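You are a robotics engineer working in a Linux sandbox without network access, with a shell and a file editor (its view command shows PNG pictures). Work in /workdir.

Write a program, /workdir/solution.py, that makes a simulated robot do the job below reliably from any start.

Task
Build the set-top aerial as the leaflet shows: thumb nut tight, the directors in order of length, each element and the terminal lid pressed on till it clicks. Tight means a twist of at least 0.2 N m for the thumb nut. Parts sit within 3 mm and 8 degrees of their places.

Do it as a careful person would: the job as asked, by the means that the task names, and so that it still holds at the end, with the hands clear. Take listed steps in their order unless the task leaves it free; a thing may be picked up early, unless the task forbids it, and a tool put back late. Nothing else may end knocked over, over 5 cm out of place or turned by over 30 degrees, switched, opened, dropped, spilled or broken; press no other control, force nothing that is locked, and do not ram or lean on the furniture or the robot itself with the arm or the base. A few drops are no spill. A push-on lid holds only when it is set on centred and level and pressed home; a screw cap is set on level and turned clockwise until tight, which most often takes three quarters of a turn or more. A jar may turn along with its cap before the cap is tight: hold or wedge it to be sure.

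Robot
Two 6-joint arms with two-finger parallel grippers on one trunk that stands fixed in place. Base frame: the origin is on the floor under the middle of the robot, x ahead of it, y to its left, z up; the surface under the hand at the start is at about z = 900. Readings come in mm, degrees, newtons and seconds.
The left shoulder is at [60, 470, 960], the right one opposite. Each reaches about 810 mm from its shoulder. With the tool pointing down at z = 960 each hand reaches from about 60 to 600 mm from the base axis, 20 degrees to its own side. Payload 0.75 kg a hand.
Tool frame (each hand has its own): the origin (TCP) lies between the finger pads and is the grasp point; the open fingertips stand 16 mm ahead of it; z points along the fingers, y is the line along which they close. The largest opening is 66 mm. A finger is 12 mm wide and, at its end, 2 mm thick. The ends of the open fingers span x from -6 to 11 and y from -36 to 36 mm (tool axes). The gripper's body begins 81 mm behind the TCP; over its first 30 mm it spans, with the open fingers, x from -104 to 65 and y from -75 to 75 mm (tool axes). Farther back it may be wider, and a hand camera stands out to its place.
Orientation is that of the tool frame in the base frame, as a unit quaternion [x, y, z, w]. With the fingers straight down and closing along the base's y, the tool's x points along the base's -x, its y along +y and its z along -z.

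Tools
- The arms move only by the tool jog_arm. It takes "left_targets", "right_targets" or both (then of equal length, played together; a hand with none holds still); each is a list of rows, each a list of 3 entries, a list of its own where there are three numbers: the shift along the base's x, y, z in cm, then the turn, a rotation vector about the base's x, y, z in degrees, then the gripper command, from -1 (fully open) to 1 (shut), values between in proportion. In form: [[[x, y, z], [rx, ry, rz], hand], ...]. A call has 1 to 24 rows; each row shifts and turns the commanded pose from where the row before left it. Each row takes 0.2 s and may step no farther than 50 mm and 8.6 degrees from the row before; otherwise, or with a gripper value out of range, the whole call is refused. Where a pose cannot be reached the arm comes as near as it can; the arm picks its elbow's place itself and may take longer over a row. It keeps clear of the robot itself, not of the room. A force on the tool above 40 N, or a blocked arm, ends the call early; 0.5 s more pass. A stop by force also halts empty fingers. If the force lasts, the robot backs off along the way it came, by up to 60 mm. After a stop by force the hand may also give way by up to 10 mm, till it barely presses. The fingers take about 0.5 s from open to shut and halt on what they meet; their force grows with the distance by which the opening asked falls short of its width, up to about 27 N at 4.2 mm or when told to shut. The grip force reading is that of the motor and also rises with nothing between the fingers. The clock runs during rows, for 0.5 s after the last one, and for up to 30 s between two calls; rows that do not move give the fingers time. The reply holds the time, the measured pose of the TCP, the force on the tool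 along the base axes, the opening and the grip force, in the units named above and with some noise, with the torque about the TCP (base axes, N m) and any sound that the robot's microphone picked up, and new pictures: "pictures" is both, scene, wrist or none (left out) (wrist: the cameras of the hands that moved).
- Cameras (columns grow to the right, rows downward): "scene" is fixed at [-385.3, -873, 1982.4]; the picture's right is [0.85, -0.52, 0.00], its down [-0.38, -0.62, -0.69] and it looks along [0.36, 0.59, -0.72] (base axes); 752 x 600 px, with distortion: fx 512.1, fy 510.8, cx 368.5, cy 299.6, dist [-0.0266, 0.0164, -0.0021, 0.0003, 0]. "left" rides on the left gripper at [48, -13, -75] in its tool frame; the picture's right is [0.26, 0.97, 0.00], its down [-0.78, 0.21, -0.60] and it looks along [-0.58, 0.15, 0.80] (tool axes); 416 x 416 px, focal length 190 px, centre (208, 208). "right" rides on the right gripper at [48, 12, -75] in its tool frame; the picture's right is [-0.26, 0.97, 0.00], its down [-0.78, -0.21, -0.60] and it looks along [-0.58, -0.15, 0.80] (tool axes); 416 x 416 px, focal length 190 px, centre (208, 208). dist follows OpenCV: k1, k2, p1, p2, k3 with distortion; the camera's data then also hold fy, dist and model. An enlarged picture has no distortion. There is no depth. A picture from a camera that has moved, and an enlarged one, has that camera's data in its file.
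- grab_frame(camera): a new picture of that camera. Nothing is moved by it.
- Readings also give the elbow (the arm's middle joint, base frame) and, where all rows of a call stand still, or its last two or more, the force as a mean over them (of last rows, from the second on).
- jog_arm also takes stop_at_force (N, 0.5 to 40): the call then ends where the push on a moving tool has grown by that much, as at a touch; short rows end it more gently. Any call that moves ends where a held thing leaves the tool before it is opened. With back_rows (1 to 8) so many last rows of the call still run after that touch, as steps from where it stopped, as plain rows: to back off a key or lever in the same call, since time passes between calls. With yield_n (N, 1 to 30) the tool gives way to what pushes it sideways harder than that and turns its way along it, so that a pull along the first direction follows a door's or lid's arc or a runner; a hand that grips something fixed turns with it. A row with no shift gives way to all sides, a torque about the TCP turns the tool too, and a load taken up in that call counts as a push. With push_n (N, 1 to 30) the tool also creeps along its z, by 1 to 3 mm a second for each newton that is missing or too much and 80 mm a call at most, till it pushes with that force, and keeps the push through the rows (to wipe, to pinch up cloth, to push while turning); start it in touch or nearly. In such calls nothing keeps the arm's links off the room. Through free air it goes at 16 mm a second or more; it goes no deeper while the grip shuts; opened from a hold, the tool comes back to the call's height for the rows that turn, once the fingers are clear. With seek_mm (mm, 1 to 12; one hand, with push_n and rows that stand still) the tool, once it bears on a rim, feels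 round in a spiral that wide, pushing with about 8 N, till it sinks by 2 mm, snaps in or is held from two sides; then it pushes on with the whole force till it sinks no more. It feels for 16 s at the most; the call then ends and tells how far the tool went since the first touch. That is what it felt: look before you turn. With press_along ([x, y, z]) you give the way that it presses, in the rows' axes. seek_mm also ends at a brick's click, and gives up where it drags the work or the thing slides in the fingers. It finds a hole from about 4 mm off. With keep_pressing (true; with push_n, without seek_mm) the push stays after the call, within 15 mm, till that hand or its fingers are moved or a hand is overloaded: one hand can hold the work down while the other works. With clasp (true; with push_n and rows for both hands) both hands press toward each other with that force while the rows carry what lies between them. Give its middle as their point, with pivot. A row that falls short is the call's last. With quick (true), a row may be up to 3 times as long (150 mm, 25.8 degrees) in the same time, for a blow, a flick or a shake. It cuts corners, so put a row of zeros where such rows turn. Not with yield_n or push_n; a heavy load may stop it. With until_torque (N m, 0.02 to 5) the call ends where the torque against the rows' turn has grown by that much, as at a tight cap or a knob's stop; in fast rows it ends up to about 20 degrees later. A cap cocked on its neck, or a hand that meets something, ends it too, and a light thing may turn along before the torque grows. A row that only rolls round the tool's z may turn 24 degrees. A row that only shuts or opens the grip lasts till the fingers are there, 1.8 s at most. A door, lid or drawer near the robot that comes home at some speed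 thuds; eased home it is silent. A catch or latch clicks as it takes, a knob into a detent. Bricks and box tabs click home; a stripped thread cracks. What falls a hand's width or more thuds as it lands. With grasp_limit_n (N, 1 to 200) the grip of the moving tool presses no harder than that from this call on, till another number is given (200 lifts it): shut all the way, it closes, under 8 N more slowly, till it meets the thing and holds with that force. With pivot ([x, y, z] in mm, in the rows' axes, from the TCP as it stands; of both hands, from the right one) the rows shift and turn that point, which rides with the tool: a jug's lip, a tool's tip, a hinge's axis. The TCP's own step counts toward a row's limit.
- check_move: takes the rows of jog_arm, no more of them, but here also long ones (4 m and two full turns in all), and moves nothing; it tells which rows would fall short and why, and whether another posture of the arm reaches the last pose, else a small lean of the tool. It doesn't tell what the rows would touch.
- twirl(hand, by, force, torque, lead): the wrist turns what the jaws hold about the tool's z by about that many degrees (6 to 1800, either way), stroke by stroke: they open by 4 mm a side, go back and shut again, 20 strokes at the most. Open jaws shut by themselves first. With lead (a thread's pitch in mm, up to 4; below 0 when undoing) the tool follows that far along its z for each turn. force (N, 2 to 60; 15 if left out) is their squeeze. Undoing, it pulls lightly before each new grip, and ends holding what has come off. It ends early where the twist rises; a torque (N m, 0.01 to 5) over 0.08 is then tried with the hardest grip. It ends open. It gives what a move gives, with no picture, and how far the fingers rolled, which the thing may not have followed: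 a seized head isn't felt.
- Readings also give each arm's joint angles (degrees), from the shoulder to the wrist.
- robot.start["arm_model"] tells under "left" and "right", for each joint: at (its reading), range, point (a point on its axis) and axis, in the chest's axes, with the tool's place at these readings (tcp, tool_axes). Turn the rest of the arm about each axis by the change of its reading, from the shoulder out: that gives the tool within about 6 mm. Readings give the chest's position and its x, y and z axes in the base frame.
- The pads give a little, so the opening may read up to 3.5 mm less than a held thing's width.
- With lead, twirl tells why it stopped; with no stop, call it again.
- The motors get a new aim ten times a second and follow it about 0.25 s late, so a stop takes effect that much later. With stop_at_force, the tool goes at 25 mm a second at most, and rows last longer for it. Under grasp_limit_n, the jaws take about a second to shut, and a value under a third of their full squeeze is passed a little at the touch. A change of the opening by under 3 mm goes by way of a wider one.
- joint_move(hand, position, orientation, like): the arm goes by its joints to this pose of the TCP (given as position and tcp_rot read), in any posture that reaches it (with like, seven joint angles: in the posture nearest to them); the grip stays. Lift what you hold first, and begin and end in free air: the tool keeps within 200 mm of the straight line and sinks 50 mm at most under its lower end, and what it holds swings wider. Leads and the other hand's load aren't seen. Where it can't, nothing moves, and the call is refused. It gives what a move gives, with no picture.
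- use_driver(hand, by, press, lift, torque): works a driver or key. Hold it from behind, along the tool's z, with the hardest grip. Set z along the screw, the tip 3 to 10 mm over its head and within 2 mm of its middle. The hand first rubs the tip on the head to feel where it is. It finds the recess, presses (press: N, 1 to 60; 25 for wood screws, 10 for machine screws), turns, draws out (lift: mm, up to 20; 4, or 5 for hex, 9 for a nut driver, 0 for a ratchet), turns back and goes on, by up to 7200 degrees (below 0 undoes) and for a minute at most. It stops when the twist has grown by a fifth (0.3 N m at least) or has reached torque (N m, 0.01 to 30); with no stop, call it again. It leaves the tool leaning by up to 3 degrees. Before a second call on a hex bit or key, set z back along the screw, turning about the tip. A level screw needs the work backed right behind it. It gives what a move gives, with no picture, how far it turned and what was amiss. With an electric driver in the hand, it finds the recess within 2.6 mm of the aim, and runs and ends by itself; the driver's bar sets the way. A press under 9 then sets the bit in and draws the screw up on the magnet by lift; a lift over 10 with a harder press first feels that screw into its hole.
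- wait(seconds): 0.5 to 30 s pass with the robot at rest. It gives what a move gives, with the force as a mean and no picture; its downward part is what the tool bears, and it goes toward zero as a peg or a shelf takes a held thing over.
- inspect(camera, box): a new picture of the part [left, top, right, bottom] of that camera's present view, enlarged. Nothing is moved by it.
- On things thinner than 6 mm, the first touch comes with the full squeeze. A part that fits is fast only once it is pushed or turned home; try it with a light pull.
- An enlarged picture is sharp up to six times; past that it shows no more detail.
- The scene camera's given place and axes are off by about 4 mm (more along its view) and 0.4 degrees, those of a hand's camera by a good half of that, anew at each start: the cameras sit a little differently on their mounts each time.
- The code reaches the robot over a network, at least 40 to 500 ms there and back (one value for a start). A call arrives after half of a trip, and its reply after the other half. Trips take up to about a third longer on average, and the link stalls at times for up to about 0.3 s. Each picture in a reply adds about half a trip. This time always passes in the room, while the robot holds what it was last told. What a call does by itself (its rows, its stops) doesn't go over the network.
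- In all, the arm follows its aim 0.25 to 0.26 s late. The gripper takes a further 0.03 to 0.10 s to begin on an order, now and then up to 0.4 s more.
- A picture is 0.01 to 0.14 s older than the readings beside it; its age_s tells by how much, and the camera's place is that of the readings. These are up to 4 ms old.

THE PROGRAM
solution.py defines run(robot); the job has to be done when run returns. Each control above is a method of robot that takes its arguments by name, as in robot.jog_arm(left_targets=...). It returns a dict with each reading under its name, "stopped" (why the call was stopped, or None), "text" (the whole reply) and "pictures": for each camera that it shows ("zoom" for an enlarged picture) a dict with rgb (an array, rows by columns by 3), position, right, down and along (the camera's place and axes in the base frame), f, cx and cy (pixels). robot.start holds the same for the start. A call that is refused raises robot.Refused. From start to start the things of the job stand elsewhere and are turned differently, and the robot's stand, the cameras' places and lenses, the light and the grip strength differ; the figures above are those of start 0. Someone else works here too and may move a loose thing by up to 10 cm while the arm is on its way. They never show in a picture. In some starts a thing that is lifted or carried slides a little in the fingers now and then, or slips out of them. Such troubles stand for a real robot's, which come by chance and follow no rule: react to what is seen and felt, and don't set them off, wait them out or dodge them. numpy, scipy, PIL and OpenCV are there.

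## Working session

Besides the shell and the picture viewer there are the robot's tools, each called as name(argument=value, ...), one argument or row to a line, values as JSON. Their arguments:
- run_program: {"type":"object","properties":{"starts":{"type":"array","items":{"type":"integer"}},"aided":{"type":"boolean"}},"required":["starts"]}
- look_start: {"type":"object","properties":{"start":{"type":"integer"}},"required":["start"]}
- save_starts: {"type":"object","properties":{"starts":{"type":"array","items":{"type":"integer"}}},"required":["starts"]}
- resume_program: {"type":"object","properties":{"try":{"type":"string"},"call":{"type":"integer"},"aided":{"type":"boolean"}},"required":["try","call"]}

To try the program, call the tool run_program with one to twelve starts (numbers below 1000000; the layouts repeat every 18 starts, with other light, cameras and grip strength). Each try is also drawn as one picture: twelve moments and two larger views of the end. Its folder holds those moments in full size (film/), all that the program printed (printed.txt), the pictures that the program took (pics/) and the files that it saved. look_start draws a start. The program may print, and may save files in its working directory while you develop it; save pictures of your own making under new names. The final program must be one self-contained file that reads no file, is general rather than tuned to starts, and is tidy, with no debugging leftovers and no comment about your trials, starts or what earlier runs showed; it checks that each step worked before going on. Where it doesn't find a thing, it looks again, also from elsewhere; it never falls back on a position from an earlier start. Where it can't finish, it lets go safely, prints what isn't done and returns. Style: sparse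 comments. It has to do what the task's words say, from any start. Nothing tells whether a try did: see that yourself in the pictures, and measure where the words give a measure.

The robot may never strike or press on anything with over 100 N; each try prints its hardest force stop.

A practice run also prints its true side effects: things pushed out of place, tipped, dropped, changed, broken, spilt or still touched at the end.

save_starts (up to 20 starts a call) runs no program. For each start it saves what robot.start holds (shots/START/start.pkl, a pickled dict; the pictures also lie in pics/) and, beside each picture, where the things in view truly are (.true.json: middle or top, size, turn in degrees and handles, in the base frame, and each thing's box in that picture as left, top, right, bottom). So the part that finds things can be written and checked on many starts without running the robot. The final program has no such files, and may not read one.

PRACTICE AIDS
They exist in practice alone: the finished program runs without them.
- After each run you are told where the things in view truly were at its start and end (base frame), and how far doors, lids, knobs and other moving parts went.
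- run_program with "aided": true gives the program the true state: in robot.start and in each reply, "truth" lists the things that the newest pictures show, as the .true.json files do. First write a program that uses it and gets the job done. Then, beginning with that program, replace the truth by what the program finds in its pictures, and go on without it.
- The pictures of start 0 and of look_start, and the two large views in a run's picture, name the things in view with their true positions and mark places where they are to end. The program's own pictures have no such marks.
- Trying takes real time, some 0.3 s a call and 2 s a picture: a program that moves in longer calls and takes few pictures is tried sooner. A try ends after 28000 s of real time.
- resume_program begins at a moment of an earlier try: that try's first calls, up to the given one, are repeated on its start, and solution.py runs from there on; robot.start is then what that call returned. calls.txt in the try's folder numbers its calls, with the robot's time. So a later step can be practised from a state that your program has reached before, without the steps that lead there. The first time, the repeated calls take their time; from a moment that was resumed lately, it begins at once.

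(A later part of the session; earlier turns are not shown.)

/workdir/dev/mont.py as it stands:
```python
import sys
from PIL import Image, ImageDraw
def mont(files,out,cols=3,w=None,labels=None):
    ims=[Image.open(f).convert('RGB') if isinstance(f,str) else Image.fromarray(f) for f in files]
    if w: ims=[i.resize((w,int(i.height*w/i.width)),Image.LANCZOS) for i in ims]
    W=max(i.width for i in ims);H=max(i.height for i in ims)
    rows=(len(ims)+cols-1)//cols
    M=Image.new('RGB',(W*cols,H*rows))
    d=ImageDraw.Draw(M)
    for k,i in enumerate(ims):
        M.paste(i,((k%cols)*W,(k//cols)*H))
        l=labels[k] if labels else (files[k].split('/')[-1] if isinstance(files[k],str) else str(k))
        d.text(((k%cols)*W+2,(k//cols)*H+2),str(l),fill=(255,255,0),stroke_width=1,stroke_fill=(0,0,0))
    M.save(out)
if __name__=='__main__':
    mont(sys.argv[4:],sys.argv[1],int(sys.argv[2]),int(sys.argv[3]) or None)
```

run_program(
  starts=[0,1,2,3,4,5,6,7,8,10,13,16],
  aided=true,
)

```text
start 0: the program ran to its end; ended at 75 s after 80 calls; force stops 0; side effects: none; picture: runs/008_start0/film.png
truly, at the start (base frame, mm): aerial foot middle [491.0, -126.0, 923.0], turned -93.0 degrees; mast middle [380.0, -294.0, 963.0], turned 172.0 degrees; boom middle [275.0, -155.0, 907.0], turned -90.0 degrees; thumb nut middle [405.0, -381.0, 907.0], turned 74.0 degrees; reflector middle [405.0, -600.0, 954.0], turned -90.0 degrees; dipole middle [482.0, -547.0, 923.0], turned -95.0 degrees; director middle [425.0, 161.0, 926.0], turned -86.0 degrees; director middle [417.0, 269.0, 926.0], turned -86.0 degrees; director middle [484.0, 90.0, 919.0], turned -85.0 degrees; director middle [422.0, 197.0, 926.0], turned -86.0 degrees; director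 middle [281.0, 69.0, 926.0], turned 3.0 degrees; director middle [420.0, 233.0, 926.0], turned -86.0 degrees; director middle [243.0, 50.0, 911.0], turned -177.0 degrees; terminal lid middle [397.0, -667.0, 908.0], turned 173.0 degrees; director board middle [425.0, 161.0, 912.0], turned -86.0 degrees; fittings board middle [405.0, -520.0, 915.0], turned -90.0 degrees
truly, at the end (base frame, mm): aerial foot middle [491.0, -126.0, 923.0], turned -93.0 degrees; mast middle [380.0, -294.0, 963.0], turned 172.0 degrees; boom middle [275.0, -155.0, 907.0], turned -90.0 degrees; thumb nut middle [405.0, -381.0, 907.0], turned 74.0 degrees; reflector middle [405.0, -600.0, 954.0], turned -90.0 degrees; dipole middle [482.0, -547.0, 923.0], turned -95.0 degrees; director middle [425.0, 161.0, 926.0], turned -86.0 degrees; director middle [417.0, 269.0, 926.0], turned -86.0 degrees; director middle [484.0, 90.0, 919.0], turned -85.0 degrees; director middle [422.0, 197.0, 926.0], turned -86.0 degrees; director middle [281.0, 69.0, 926.0], turned 3.0 degrees; director middle [420.0, 233.0, 926.0], turned -86.0 degrees; director middle [243.0, 50.0, 911.0], turned -177.0 degrees; terminal lid middle [397.0, -667.0, 908.0], turned 173.0 degrees; fittings board middle [405.0, -520.0, 915.0], turned -90.0 degrees; director board middle [425.0, 161.0, 912.0], turned -86.0 degrees

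start 1: the program ran to its end; ended at 79 s after 82 calls; force stops 0; side effects: none; picture: runs/008_start1/film.png
truly, at the start (base frame, mm): aerial foot middle [460.0, -178.0, 923.0], turned -95.0 degrees; mast middle [410.0, -350.0, 911.0], turned -169.0 degrees; boom middle [264.0, -139.0, 907.0], turned -94.0 degrees; thumb nut middle [324.0, -143.0, 907.0], turned 48.0 degrees; reflector middle [405.0, -600.0, 954.0], turned -90.0 degrees; dipole middle [405.0, -540.0, 930.0], turned -90.0 degrees; director middle [409.0, 162.0, 926.0], turned -88.0 degrees; director middle [343.0, 330.0, 911.0], turned -42.0 degrees; director middle [411.0, 90.0, 926.0], turned -88.0 degrees; director middle [232.0, 98.0, 911.0], turned -7.0 degrees; director middle [473.0, 16.0, 911.0], turned 80.0 degrees; director middle [407.0, 234.0, 926.0], turned -88.0 degrees; director middle [410.0, 126.0, 926.0], turned -88.0 degrees; terminal lid middle [344.0, -480.0, 916.0], turned 2.0 degrees; director board middle [409.0, 162.0, 912.0], turned -88.0 degrees; fittings board middle [405.0, -520.0, 915.0], turned -90.0 degrees
truly, at the end (base frame, mm): aerial foot middle [460.0, -178.0, 923.0], turned -95.0 degrees; mast middle [410.0, -350.0, 911.0], turned -169.0 degrees; boom middle [264.0, -139.0, 907.0], turned -94.0 degrees; thumb nut middle [324.0, -143.0, 907.0], turned 48.0 degrees; reflector middle [405.0, -600.0, 954.0], turned -90.0 degrees; dipole middle [405.0, -540.0, 930.0], turned -90.0 degrees; director middle [409.0, 162.0, 926.0], turned -88.0 degrees; director middle [343.0, 330.0, 911.0], turned -42.0 degrees; director middle [411.0, 90.0, 926.0], turned -88.0 degrees; director middle [232.0, 98.0, 911.0], turned -7.0 degrees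; director middle [473.0, 16.0, 911.0], turned 80.0 degrees; director middle [407.0, 234.0, 926.0], turned -88.0 degrees; director middle [410.0, 126.0, 926.0], turned -88.0 degrees; terminal lid middle [344.0, -480.0, 916.0], turned 2.0 degrees; fittings board middle [405.0, -520.0, 915.0], turned -90.0 degrees; director board middle [409.0, 162.0, 912.0], turned -88.0 degrees

start 2: the program ran to its end; ended at 104 s after 82 calls; force stops 0; side effects: none; picture: runs/008_start2/film.png
truly, at the start (base frame, mm): aerial foot middle [532.0, 41.0, 923.0], turned -103.0 degrees; mast middle [517.0, -136.0, 963.0], turned 33.0 degrees; boom middle [285.0, 43.0, 907.0], turned -89.0 degrees; thumb nut middle [306.0, -306.0, 909.0], turned 94.0 degrees; reflector middle [455.0, -400.0, 954.0], turned -90.0 degrees; dipole middle [455.0, -340.0, 930.0], turned -90.0 degrees; director middle [350.0, 44.0, 911.0], turned 161.0 degrees; director middle [405.0, 537.0, 911.0], turned -156.0 degrees; director middle [468.0, 284.0, 926.0], turned -86.0 degrees; director middle [461.0, 392.0, 926.0], turned -86.0 degrees; director middle [471.0, 248.0, 926.0], turned -86.0 degrees; director middle [459.0, 427.0, 926.0], turned -86.0 degrees; director middle [349.0, 233.0, 911.0], turned 175.0 degrees; terminal lid middle [316.0, -232.0, 916.0], turned 176.0 degrees; director board middle [464.0, 356.0, 912.0], turned -86.0 degrees; fittings board middle [455.0, -320.0, 915.0], turned -90.0 degrees
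truly, at the end (base frame, mm): aerial foot middle [532.0, 41.0, 923.0], turned -103.0 degrees; mast middle [517.0, -136.0, 963.0], turned 33.0 degrees; boom middle [285.0, 43.0, 907.0], turned -89.0 degrees; thumb nut middle [306.0, -306.0, 909.0], turned 94.0 degrees; reflector middle [455.0, -400.0, 954.0], turned -90.0 degrees; dipole middle [455.0, -340.0, 930.0], turned -90.0 degrees; director middle [350.0, 44.0, 911.0], turned 161.0 degrees; director middle [405.0, 537.0, 911.0], turned -156.0 degrees; director middle [468.0, 284.0, 926.0], turned -86.0 degrees; director middle [461.0, 392.0, 926.0], turned -86.0 degrees; director middle [471.0, 248.0, 926.0], turned -86.0 degrees; director middle [459.0, 427.0, 926.0], turned -86.0 degrees; director middle [349.0, 233.0, 911.0], turned 175.0 degrees; terminal lid middle [316.0, -232.0, 916.0], turned 176.0 degrees; lid middle [490.0, -555.0, 1110.0], turned -90.0 degrees; fittings board middle [455.0, -320.0, 915.0], turned -90.0 degrees

start 3: the program ran to its end; ended at 74 s after 81 calls; force stops 0; side effects: none; picture: runs/008_start3/film.png
truly, at the start (base frame, mm): aerial foot middle [512.0, -100.0, 923.0], turned -93.0 degrees; mast middle [445.0, -434.0, 971.0], turned 30.0 degrees; boom middle [319.0, -75.0, 907.0], turned -90.0 degrees; thumb nut middle [417.0, -335.0, 907.0], turned -131.0 degrees; reflector middle [431.0, -554.0, 954.0], turned -89.0 degrees; dipole middle [431.0, -494.0, 930.0], turned -89.0 degrees; director middle [489.0, 241.0, 926.0], turned -85.0 degrees; director middle [326.0, 213.0, 911.0], turned 170.0 degrees; director middle [495.0, 169.0, 926.0], turned -85.0 degrees; director middle [485.0, 277.0, 926.0], turned -85.0 degrees;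 director middle [445.0, 418.0, 911.0], turned -77.0 degrees; director middle [482.0, 313.0, 926.0], turned -85.0 degrees; director middle [372.0, 5.0, 912.0], turned -24.0 degrees; terminal lid middle [521.0, -290.0, 908.0], turned 96.0 degrees; director board middle [489.0, 241.0, 912.0], turned -85.0 degrees
truly, at the end (base frame, mm): aerial foot middle [512.0, -100.0, 923.0], turned -93.0 degrees; mast middle [445.0, -434.0, 971.0], turned 30.0 degrees; boom middle [319.0, -75.0, 907.0], turned -90.0 degrees; thumb nut middle [417.0, -335.0, 907.0], turned -131.0 degrees; reflector middle [431.0, -554.0, 954.0], turned -89.0 degrees; dipole middle [431.0, -494.0, 930.0], turned -89.0 degrees; director middle [489.0, 241.0, 926.0], turned -85.0 degrees; director middle [326.0, 213.0, 911.0], turned 170.0 degrees; director middle [495.0, 169.0, 926.0], turned -85.0 degrees; director middle [485.0, 277.0, 926.0], turned -85.0 degrees; director middle [482.0, 313.0, 926.0], turned -85.0 degrees; director middle [372.0, 5.0, 912.0], turned -24.0 degrees; terminal lid middle [521.0, -290.0, 908.0], turned 96.0 degrees; fittings board middle [431.0, -474.0, 915.0], turned -89.0 degrees; director board middle [489.0, 241.0, 912.0], turned -85.0 degrees; lid middle [490.0, -705.0, 1110.0], turned -90.0 degrees

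start 4: the program ran to its end; ended at 65 s after 80 calls; force stops 0; side effects: none; picture: runs/008_start4/film.png
truly, at the start (base frame, mm): aerial foot middle [455.0, -132.0, 923.0], turned 176.0 degrees; mast middle [461.0, -329.0, 963.0], turned -87.0 degrees; boom middle [274.0, -101.0, 907.0], turned -90.0 degrees; thumb nut middle [474.0, -271.0, 907.0], turned -20.0 degrees; reflector middle [405.0, -550.0, 954.0], turned -90.0 degrees; dipole middle [383.0, -466.0, 924.0], turned 89.0 degrees; director middle [420.0, 220.0, 926.0], turned -90.0 degrees; director middle [420.0, 328.0, 926.0], turned -90.0 degrees; director middle [420.0, 148.0, 926.0], turned -90.0 degrees; director middle [277.0, 206.0, 911.0], turned -14.0 degrees; director middle [458.0, 104.0, 919.0], turned -98.0 degrees; director middle [402.0, 424.0, 911.0], turned 66.0 degrees; director middle [307.0, 31.0, 911.0], turned -55.0 degrees; terminal lid middle [408.0, -399.0, 916.0], turned 180.0 degrees; director board middle [420.0, 220.0, 912.0], turned -90.0 degrees; flat screwdriver middle [677.0, 287.0, 912.0], turned 32.0 degrees
truly, at the end (base frame, mm): aerial foot middle [455.0, -132.0, 923.0], turned 176.0 degrees; mast middle [461.0, -329.0, 963.0], turned -87.0 degrees; boom middle [274.0, -101.0, 907.0], turned -90.0 degrees; thumb nut middle [474.0, -271.0, 907.0], turned -20.0 degrees; reflector middle [405.0, -550.0, 954.0], turned -90.0 degrees; dipole middle [383.0, -466.0, 924.0], turned 89.0 degrees; director middle [420.0, 220.0, 926.0], turned -90.0 degrees; director middle [420.0, 328.0, 926.0], turned -90.0 degrees; director middle [420.0, 148.0, 926.0], turned -90.0 degrees; director middle [277.0, 206.0, 911.0], turned -14.0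 degrees; director middle [458.0, 104.0, 919.0], turned -98.0 degrees; director middle [402.0, 424.0, 911.0], turned 66.0 degrees; director middle [307.0, 31.0, 911.0], turned -55.0 degrees; terminal lid middle [408.0, -399.0, 916.0], turned 180.0 degrees; fittings board middle [405.0, -470.0, 915.0], turned -90.0 degrees; director board middle [420.0, 220.0, 912.0], turned -90.0 degrees

start 5: the program ran to its end; ended at 70 s after 80 calls; force stops 0; side effects: none; picture: runs/008_start5/film.png
truly, at the start (base frame, mm): aerial foot middle [583.0, -43.0, 923.0], turned -114.0 degrees; mast middle [451.0, -293.0, 971.0], turned -1.0 degrees; boom middle [361.0, 115.0, 907.0], turned -87.0 degrees; thumb nut middle [386.0, -303.0, 911.0], turned 143.0 degrees; reflector middle [529.0, -434.0, 954.0], turned -92.0 degrees; dipole middle [531.0, -374.0, 930.0], turned -92.0 degrees; director middle [530.0, 346.0, 926.0], turned -89.0 degrees; director middle [543.0, 152.0, 911.0], turned 108.0 degrees; director middle [504.0, 296.0, 919.0], turned -86.0 degrees; director middle [529.0, 382.0, 926.0], turned -89.0 degrees; director middle [533.0, 238.0, 926.0], turned -89.0 degrees; director middle [494.0, 503.0, 913.0], turned 40.0 degrees; director middle [338.0, 118.0, 909.0], turned -168.0 degrees; terminal lid middle [515.0, -285.0, 916.0], turned 47.0 degrees; director board middle [530.0, 346.0, 912.0], turned -89.0 degrees; fittings board middle [532.0, -354.0, 915.0], turned -92.0 degrees
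truly, at the end (base frame, mm): aerial foot middle [583.0, -43.0, 923.0], turned -114.0 degrees; mast middle [451.0, -293.0, 971.0], turned -1.0 degrees; boom middle [361.0, 115.0, 907.0], turned -87.0 degrees; thumb nut middle [386.0, -303.0, 911.0], turned 143.0 degrees; reflector middle [529.0, -434.0, 954.0], turned -92.0 degrees; dipole middle [531.0, -374.0, 930.0], turned -92.0 degrees; director middle [530.0, 346.0, 926.0], turned -89.0 degrees; director middle [543.0, 152.0, 911.0], turned 108.0 degrees; director middle [504.0, 296.0, 919.0], turned -86.0 degrees; director middle [529.0, 382.0, 926.0], turned -89.0 degrees; director middle [533.0, 238.0, 926.0], turned -89.0 degrees; director middle [494.0, 503.0, 913.0], turned 40.0 degrees; director middle [338.0, 118.0, 909.0], turned -168.0 degrees; terminal lid middle [515.0, -285.0, 916.0], turned 47.0 degrees; director board middle [530.0, 346.0, 912.0], turned -89.0 degrees; fittings board middle [532.0, -354.0, 915.0], turned -92.0 degrees

start 6: the program ran to its end; ended at 74 s after 79 calls; force stops 0; side effects: none; picture: runs/008_start6/film.png
truly, at the start (base frame, mm): aerial foot middle [489.0, 177.0, 923.0], turned -84.0 degrees; mast middle [398.0, -209.0, 971.0], turned -24.0 degrees; boom middle [275.0, 145.0, 907.0], turned -90.0 degrees; thumb nut middle [487.0, -364.0, 907.0], turned -13.0 degrees; reflector middle [405.0, -300.0, 954.0], turned -90.0 degrees; dipole middle [307.0, -65.0, 916.0], turned -30.0 degrees; director middle [427.0, 477.0, 926.0], turned -86.0 degrees; director middle [375.0, 617.0, 911.0], turned -67.0 degrees; director middle [255.0, 283.0, 911.0], turned -3.0 degrees; director middle [425.0, 513.0, 926.0], turned -86.0 degrees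; director middle [339.0, 292.0, 911.0], turned -162.0 degrees; director middle [422.0, 549.0, 926.0], turned -86.0 degrees; director middle [338.0, 412.0, 919.0], turned -81.0 degrees; terminal lid middle [475.0, -47.0, 908.0], turned 63.0 degrees; lid middle [440.0, -455.0, 1110.0], turned -90.0 degrees; kettle lid middle [328.0, -605.0, 1037.0], turned 180.0 degrees
truly, at the end (base frame, mm): aerial foot middle [489.0, 177.0, 923.0], turned -84.0 degrees; mast middle [398.0, -209.0, 971.0], turned -24.0 degrees; boom middle [275.0, 145.0, 907.0], turned -90.0 degrees; thumb nut middle [487.0, -364.0, 907.0], turned -13.0 degrees; reflector middle [405.0, -300.0, 954.0], turned -90.0 degrees; dipole middle [307.0, -65.0, 916.0], turned -30.0 degrees; director middle [375.0, 617.0, 911.0], turned -67.0 degrees; director middle [255.0, 283.0, 911.0], turned -3.0 degrees; director middle [339.0, 292.0, 911.0], turned -162.0 degrees; director middle [422.0, 549.0, 926.0], turned -86.0 degrees; terminal lid middle [475.0, -47.0, 908.0], turned 63.0 degrees; lid middle [440.0, -455.0, 1110.0], turned -90.0 degrees; enamel mug middle [320.0, -455.0, 940.0], turned -180.0 degrees; water bottle middle [440.0, -455.0, 1006.0], turned -90.0 degrees; kettle lid middle [328.0, -605.0, 1037.0], turned 180.0 degrees; fittings board middle [405.0, -220.0, 915.0], turned -90.0 degrees

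start 7: the program ran to its end; ended at 90 s after 81 calls; force stops 0; side effects: none; picture: runs/008_start7/film.png
truly, at the start (base frame, mm): aerial foot middle [487.0, -80.0, 923.0], turned 89.0 degrees; mast middle [387.0, -614.0, 963.0], turned 172.0 degrees; boom middle [275.0, -105.0, 907.0], turned -90.0 degrees; thumb nut middle [447.0, -262.0, 907.0], turned 73.0 degrees; reflector middle [405.0, -550.0, 954.0], turned -90.0 degrees; dipole middle [336.0, -208.0, 915.0], turned -2.0 degrees; director middle [420.0, 220.0, 926.0], turned -90.0 degrees; director middle [420.0, 328.0, 926.0], turned -90.0 degrees; director middle [297.0, 171.0, 911.0], turned -5.0 degrees; director middle [376.0, 414.0, 911.0], turned -95.0 degrees; director middle [489.0, 136.0, 920.0], turned 98.0 degrees; director middle [420.0, 292.0, 926.0], turned -90.0 degrees; director middle [297.0, 30.0, 911.0], turned 95.0 degrees; terminal lid middle [405.0, -320.0, 908.0], turned -114.0 degrees; director board middle [420.0, 220.0, 912.0], turned -90.0 degrees; flat screwdriver middle [677.0, 287.0, 912.0], turned 32.0 degrees
truly, at the end (base frame, mm): aerial foot middle [487.0, -80.0, 923.0], turned 89.0 degrees; mast middle [387.0, -614.0, 963.0], turned 172.0 degrees; boom middle [275.0, -105.0, 907.0], turned -90.0 degrees; thumb nut middle [447.0, -262.0, 907.0], turned 73.0 degrees; reflector middle [405.0, -550.0, 954.0], turned -90.0 degrees; dipole middle [336.0, -208.0, 915.0], turned -2.0 degrees; director middle [420.0, 220.0, 926.0], turned -90.0 degrees; director middle [420.0, 328.0, 926.0], turned -90.0 degrees; director middle [297.0, 171.0, 911.0], turned -5.0 degrees; director middle [376.0, 414.0, 911.0], turned -95.0 degrees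; director middle [489.0, 136.0, 920.0], turned 98.0 degrees; director middle [420.0, 292.0, 926.0], turned -90.0 degrees; director middle [297.0, 30.0, 911.0], turned 95.0 degrees; terminal lid middle [405.0, -320.0, 908.0], turned -114.0 degrees; director board middle [420.0, 220.0, 912.0], turned -90.0 degrees; fittings board middle [405.0, -470.0, 915.0], turned -90.0 degrees

start 8: the program ran to its end; ended at 81 s after 77 calls; force stops 0; side effects: none; picture: runs/008_start8/film.png
truly, at the start (base frame, mm): aerial foot middle [561.0, -184.0, 923.0], turned 95.0 degrees; mast middle [375.0, -510.0, 971.0], turned 114.0 degrees; boom middle [366.0, -134.0, 907.0], turned -91.0 degrees; reflector middle [497.0, -589.0, 954.0], turned -88.0 degrees; dipole middle [405.0, -242.0, 915.0], turned -160.0 degrees; director middle [520.0, 170.0, 926.0], turned -90.0 degrees; director middle [520.0, 278.0, 926.0], turned -90.0 degrees; director middle [520.0, 98.0, 926.0], turned -90.0 degrees; director middle [471.0, 355.0, 911.0], turned 110.0 degrees; director middle [440.0, 52.0, 919.0], turned -98.0 degrees; director middle [520.0, 242.0, 926.0], turned -90.0 degrees; director middle [520.0, 134.0, 926.0], turned -90.0 degrees; terminal lid middle [458.0, -511.0, 916.0], turned -118.0 degrees; enamel mug middle [420.0, -755.0, 940.0], turned -180.0 degrees; kettle lid middle [428.0, -905.0, 1037.0], turned 180.0 degrees; lid middle [540.0, -755.0, 1110.0], turned -90.0 degrees
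truly, at the end (base frame, mm): aerial foot middle [561.0, -184.0, 923.0], turned 95.0 degrees; mast middle [375.0, -510.0, 971.0], turned 114.0 degrees; boom middle [366.0, -134.0, 907.0], turned -91.0 degrees; thumb nut middle [592.0, -361.0, 907.0], turned -84.0 degrees; reflector middle [497.0, -589.0, 954.0], turned -88.0 degrees; dipole middle [405.0, -242.0, 915.0], turned -160.0 degrees; director middle [520.0, 170.0, 926.0], turned -90.0 degrees; director middle [520.0, 278.0, 926.0], turned -90.0 degrees; director middle [520.0, 98.0, 926.0], turned -90.0 degrees; director middle [471.0, 355.0, 911.0], turned 110.0 degrees; director middle [440.0, 52.0, 919.0], turned -98.0 degrees; director middle [520.0, 242.0, 926.0], turned -90.0 degrees; director middle [520.0, 134.0, 926.0], turned -90.0 degrees; terminal lid middle [458.0, -511.0, 916.0], turned -118.0 degrees; fittings board middle [493.0, -509.0, 915.0], turned -88.0 degrees; director board middle [520.0, 170.0, 912.0], turned -90.0 degrees

start 10: the program ran to its end; ended at 84 s after 79 calls; force stops 0; side effects: none; picture: runs/008_start10/film.png
truly, at the start (base frame, mm): aerial foot middle [478.0, -240.0, 923.0], turned -73.0 degrees; mast middle [288.0, -651.0, 963.0], turned 176.0 degrees; boom middle [275.0, -155.0, 907.0], turned -90.0 degrees; thumb nut middle [361.0, -435.0, 915.0], turned -146.0 degrees; reflector middle [405.0, -600.0, 954.0], turned -90.0 degrees; dipole middle [405.0, -540.0, 930.0], turned -90.0 degrees; director middle [420.0, 170.0, 926.0], turned -90.0 degrees; director middle [420.0, 278.0, 926.0], turned -90.0 degrees; director middle [499.0, 117.0, 919.0], turned 100.0 degrees; director middle [377.0, 361.0, 911.0], turned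 95.0 degrees; director middle [296.0, -6.0, 911.0], turned -114.0 degrees; director middle [420.0, 242.0, 926.0], turned -90.0 degrees; director middle [434.0, 1.0, 911.0], turned 37.0 degrees; terminal lid middle [329.0, -293.0, 908.0], turned -76.0 degrees; director board middle [420.0, 170.0, 912.0], turned -90.0 degrees; fittings board middle [405.0, -520.0, 915.0], turned -90.0 degrees
truly, at the end (base frame, mm): aerial foot middle [478.0, -240.0, 923.0], turned -73.0 degrees; mast middle [288.0, -651.0, 963.0], turned 176.0 degrees; boom middle [275.0, -155.0, 907.0], turned -90.0 degrees; thumb nut middle [361.0, -435.0, 915.0], turned -146.0 degrees; reflector middle [405.0, -600.0, 954.0], turned -90.0 degrees; dipole middle [405.0, -540.0, 930.0], turned -90.0 degrees; director middle [420.0, 170.0, 926.0], turned -90.0 degrees; director middle [420.0, 278.0, 926.0], turned -90.0 degrees; director middle [499.0, 117.0, 919.0], turned 100.0 degrees; director middle [377.0, 361.0, 911.0], turned 95.0 degrees; director middle [296.0, -6.0, 911.0], turned -114.0 degrees; director middle [420.0, 242.0, 926.0], turned -90.0 degrees; director middle [434.0, 1.0, 911.0], turned 37.0 degrees; terminal lid middle [329.0, -293.0, 908.0], turned -76.0 degrees; fittings board middle [405.0, -520.0, 915.0], turned -90.0 degrees; director board middle [420.0, 170.0, 912.0], turned -90.0 degrees

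start 13: the program ran to its end; ended at 74 s after 79 calls; force stops 0; side effects: none; picture: runs/008_start13/film.png
truly, at the start (base frame, mm): aerial foot middle [468.0, -69.0, 923.0], turned 84.0 degrees; mast middle [362.0, -271.0, 971.0], turned 68.0 degrees; boom middle [242.0, 54.0, 907.0], turned -92.0 degrees; thumb nut middle [263.0, -291.0, 915.0], turned -126.0 degrees; reflector middle [412.0, -422.0, 954.0], turned -82.0 degrees; dipole middle [403.0, -362.0, 930.0], turned -82.0 degrees; director middle [389.0, 520.0, 912.0], turned -173.0 degrees; director middle [315.0, 458.0, 916.0], turned -1.0 degrees; director middle [266.0, 258.0, 912.0], turned -2.0 degrees; director middle [421.0, 130.0, 911.0], turned 66.0 degrees; director middle [299.0, 42.0, 911.0], turned 17.0 degrees; director middle [408.0, 393.0, 926.0], turned -92.0 degrees; director middle [404.0, 285.0, 926.0], turned -92.0 degrees; terminal lid middle [309.0, -162.0, 908.0], turned -162.0 degrees; director board middle [405.0, 321.0, 912.0], turned -92.0 degrees; fittings board middle [401.0, -342.0, 915.0], turned -82.0 degrees
truly, at the end (base frame, mm): aerial foot middle [468.0, -69.0, 923.0], turned 84.0 degrees; mast middle [362.0, -271.0, 971.0], turned 68.0 degrees; boom middle [242.0, 54.0, 907.0], turned -92.0 degrees; thumb nut middle [263.0, -291.0, 915.0], turned -126.0 degrees; reflector middle [412.0, -422.0, 954.0], turned -82.0 degrees; dipole middle [403.0, -362.0, 930.0], turned -82.0 degrees; director middle [389.0, 520.0, 912.0], turned -173.0 degrees; director middle [315.0, 458.0, 916.0], turned -1.0 degrees; director middle [266.0, 258.0, 912.0], turned -2.0 degrees; director middle [421.0, 130.0, 911.0], turned 66.0 degrees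; director middle [299.0, 42.0, 911.0], turned 17.0 degrees; director middle [408.0, 393.0, 926.0], turned -92.0 degrees; director middle [404.0, 285.0, 926.0], turned -92.0 degrees; terminal lid middle [309.0, -162.0, 908.0], turned -162.0 degrees; director board middle [405.0, 321.0, 912.0], turned -92.0 degrees; fittings board middle [401.0, -342.0, 915.0], turned -82.0 degrees

start 16: the program ran to its end; ended at 86 s after 81 calls; force stops 0; side effects: none; picture: runs/008_start16/film.png
truly, at the start (base frame, mm): aerial foot middle [483.0, -37.0, 923.0], turned -70.0 degrees; mast middle [426.0, -573.0, 963.0], turned 41.0 degrees; boom middle [272.0, -50.0, 907.0], turned -91.0 degrees; thumb nut middle [354.0, -536.0, 907.0], turned 6.0 degrees; reflector middle [405.0, -500.0, 954.0], turned -90.0 degrees; dipole middle [303.0, -175.0, 916.0], turned 1.0 degrees; director middle [420.0, 270.0, 926.0], turned -90.0 degrees; director middle [420.0, 378.0, 926.0], turned -90.0 degrees; director middle [307.0, 83.0, 911.0], turned 2.0 degrees; director middle [378.0, 460.0, 911.0], turned 94.0 degrees; director middle [420.0, 162.0, 926.0], turned -90.0 degrees; director middle [420.0, 342.0, 926.0], turned -90.0 degrees; director middle [420.0, 234.0, 926.0], turned -90.0 degrees; terminal lid middle [386.0, -232.0, 908.0], turned -172.0 degrees; director board middle [420.0, 270.0, 912.0], turned -90.0 degrees; flat screwdriver middle [677.0, 337.0, 912.0], turned 32.0 degrees
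truly, at the end (base frame, mm): aerial foot middle [483.0, -37.0, 923.0], turned -70.0 degrees; mast middle [426.0, -573.0, 963.0], turned 41.0 degrees; boom middle [272.0, -50.0, 907.0], turned -91.0 degrees; thumb nut middle [354.0, -536.0, 907.0], turned 6.0 degrees; reflector middle [405.0, -500.0, 954.0], turned -90.0 degrees; dipole middle [303.0, -175.0, 916.0], turned 1.0 degrees; director middle [420.0, 270.0, 926.0], turned -90.0 degrees; director middle [420.0, 378.0, 926.0], turned -90.0 degrees; director middle [307.0, 83.0, 911.0], turned 2.0 degrees; director middle [378.0, 460.0, 911.0], turned 94.0 degrees; director middle [420.0, 162.0, 926.0], turned -90.0 degrees; director middle [420.0, 342.0, 926.0], turned -90.0 degrees; director middle [420.0, 234.0, 926.0], turned -90.0 degrees; terminal lid middle [386.0, -232.0, 908.0], turned -172.0 degrees; fittings board middle [405.0, -420.0, 915.0], turned -90.0 degrees; director board middle [420.0, 270.0, 912.0], turned -90.0 degrees
```

```bash
cd /workdir; df -h . | tail -1; du -sh runs; python3 - <<'E'
import sys,glob,pickle; sys.path.insert(0,'dev')
from mont import mont
f=sorted(glob.glob('runs/008_start5/rec/*.png'))
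mont([x for x in f[:26] if 'left' in x]+[x for x in f[:26] if 'right' in x]+f[26:],'tmp/m.png',9,220)
E
```

```text
/dev/vda        252G  2.1G   80G   3% /
672M	runs
```

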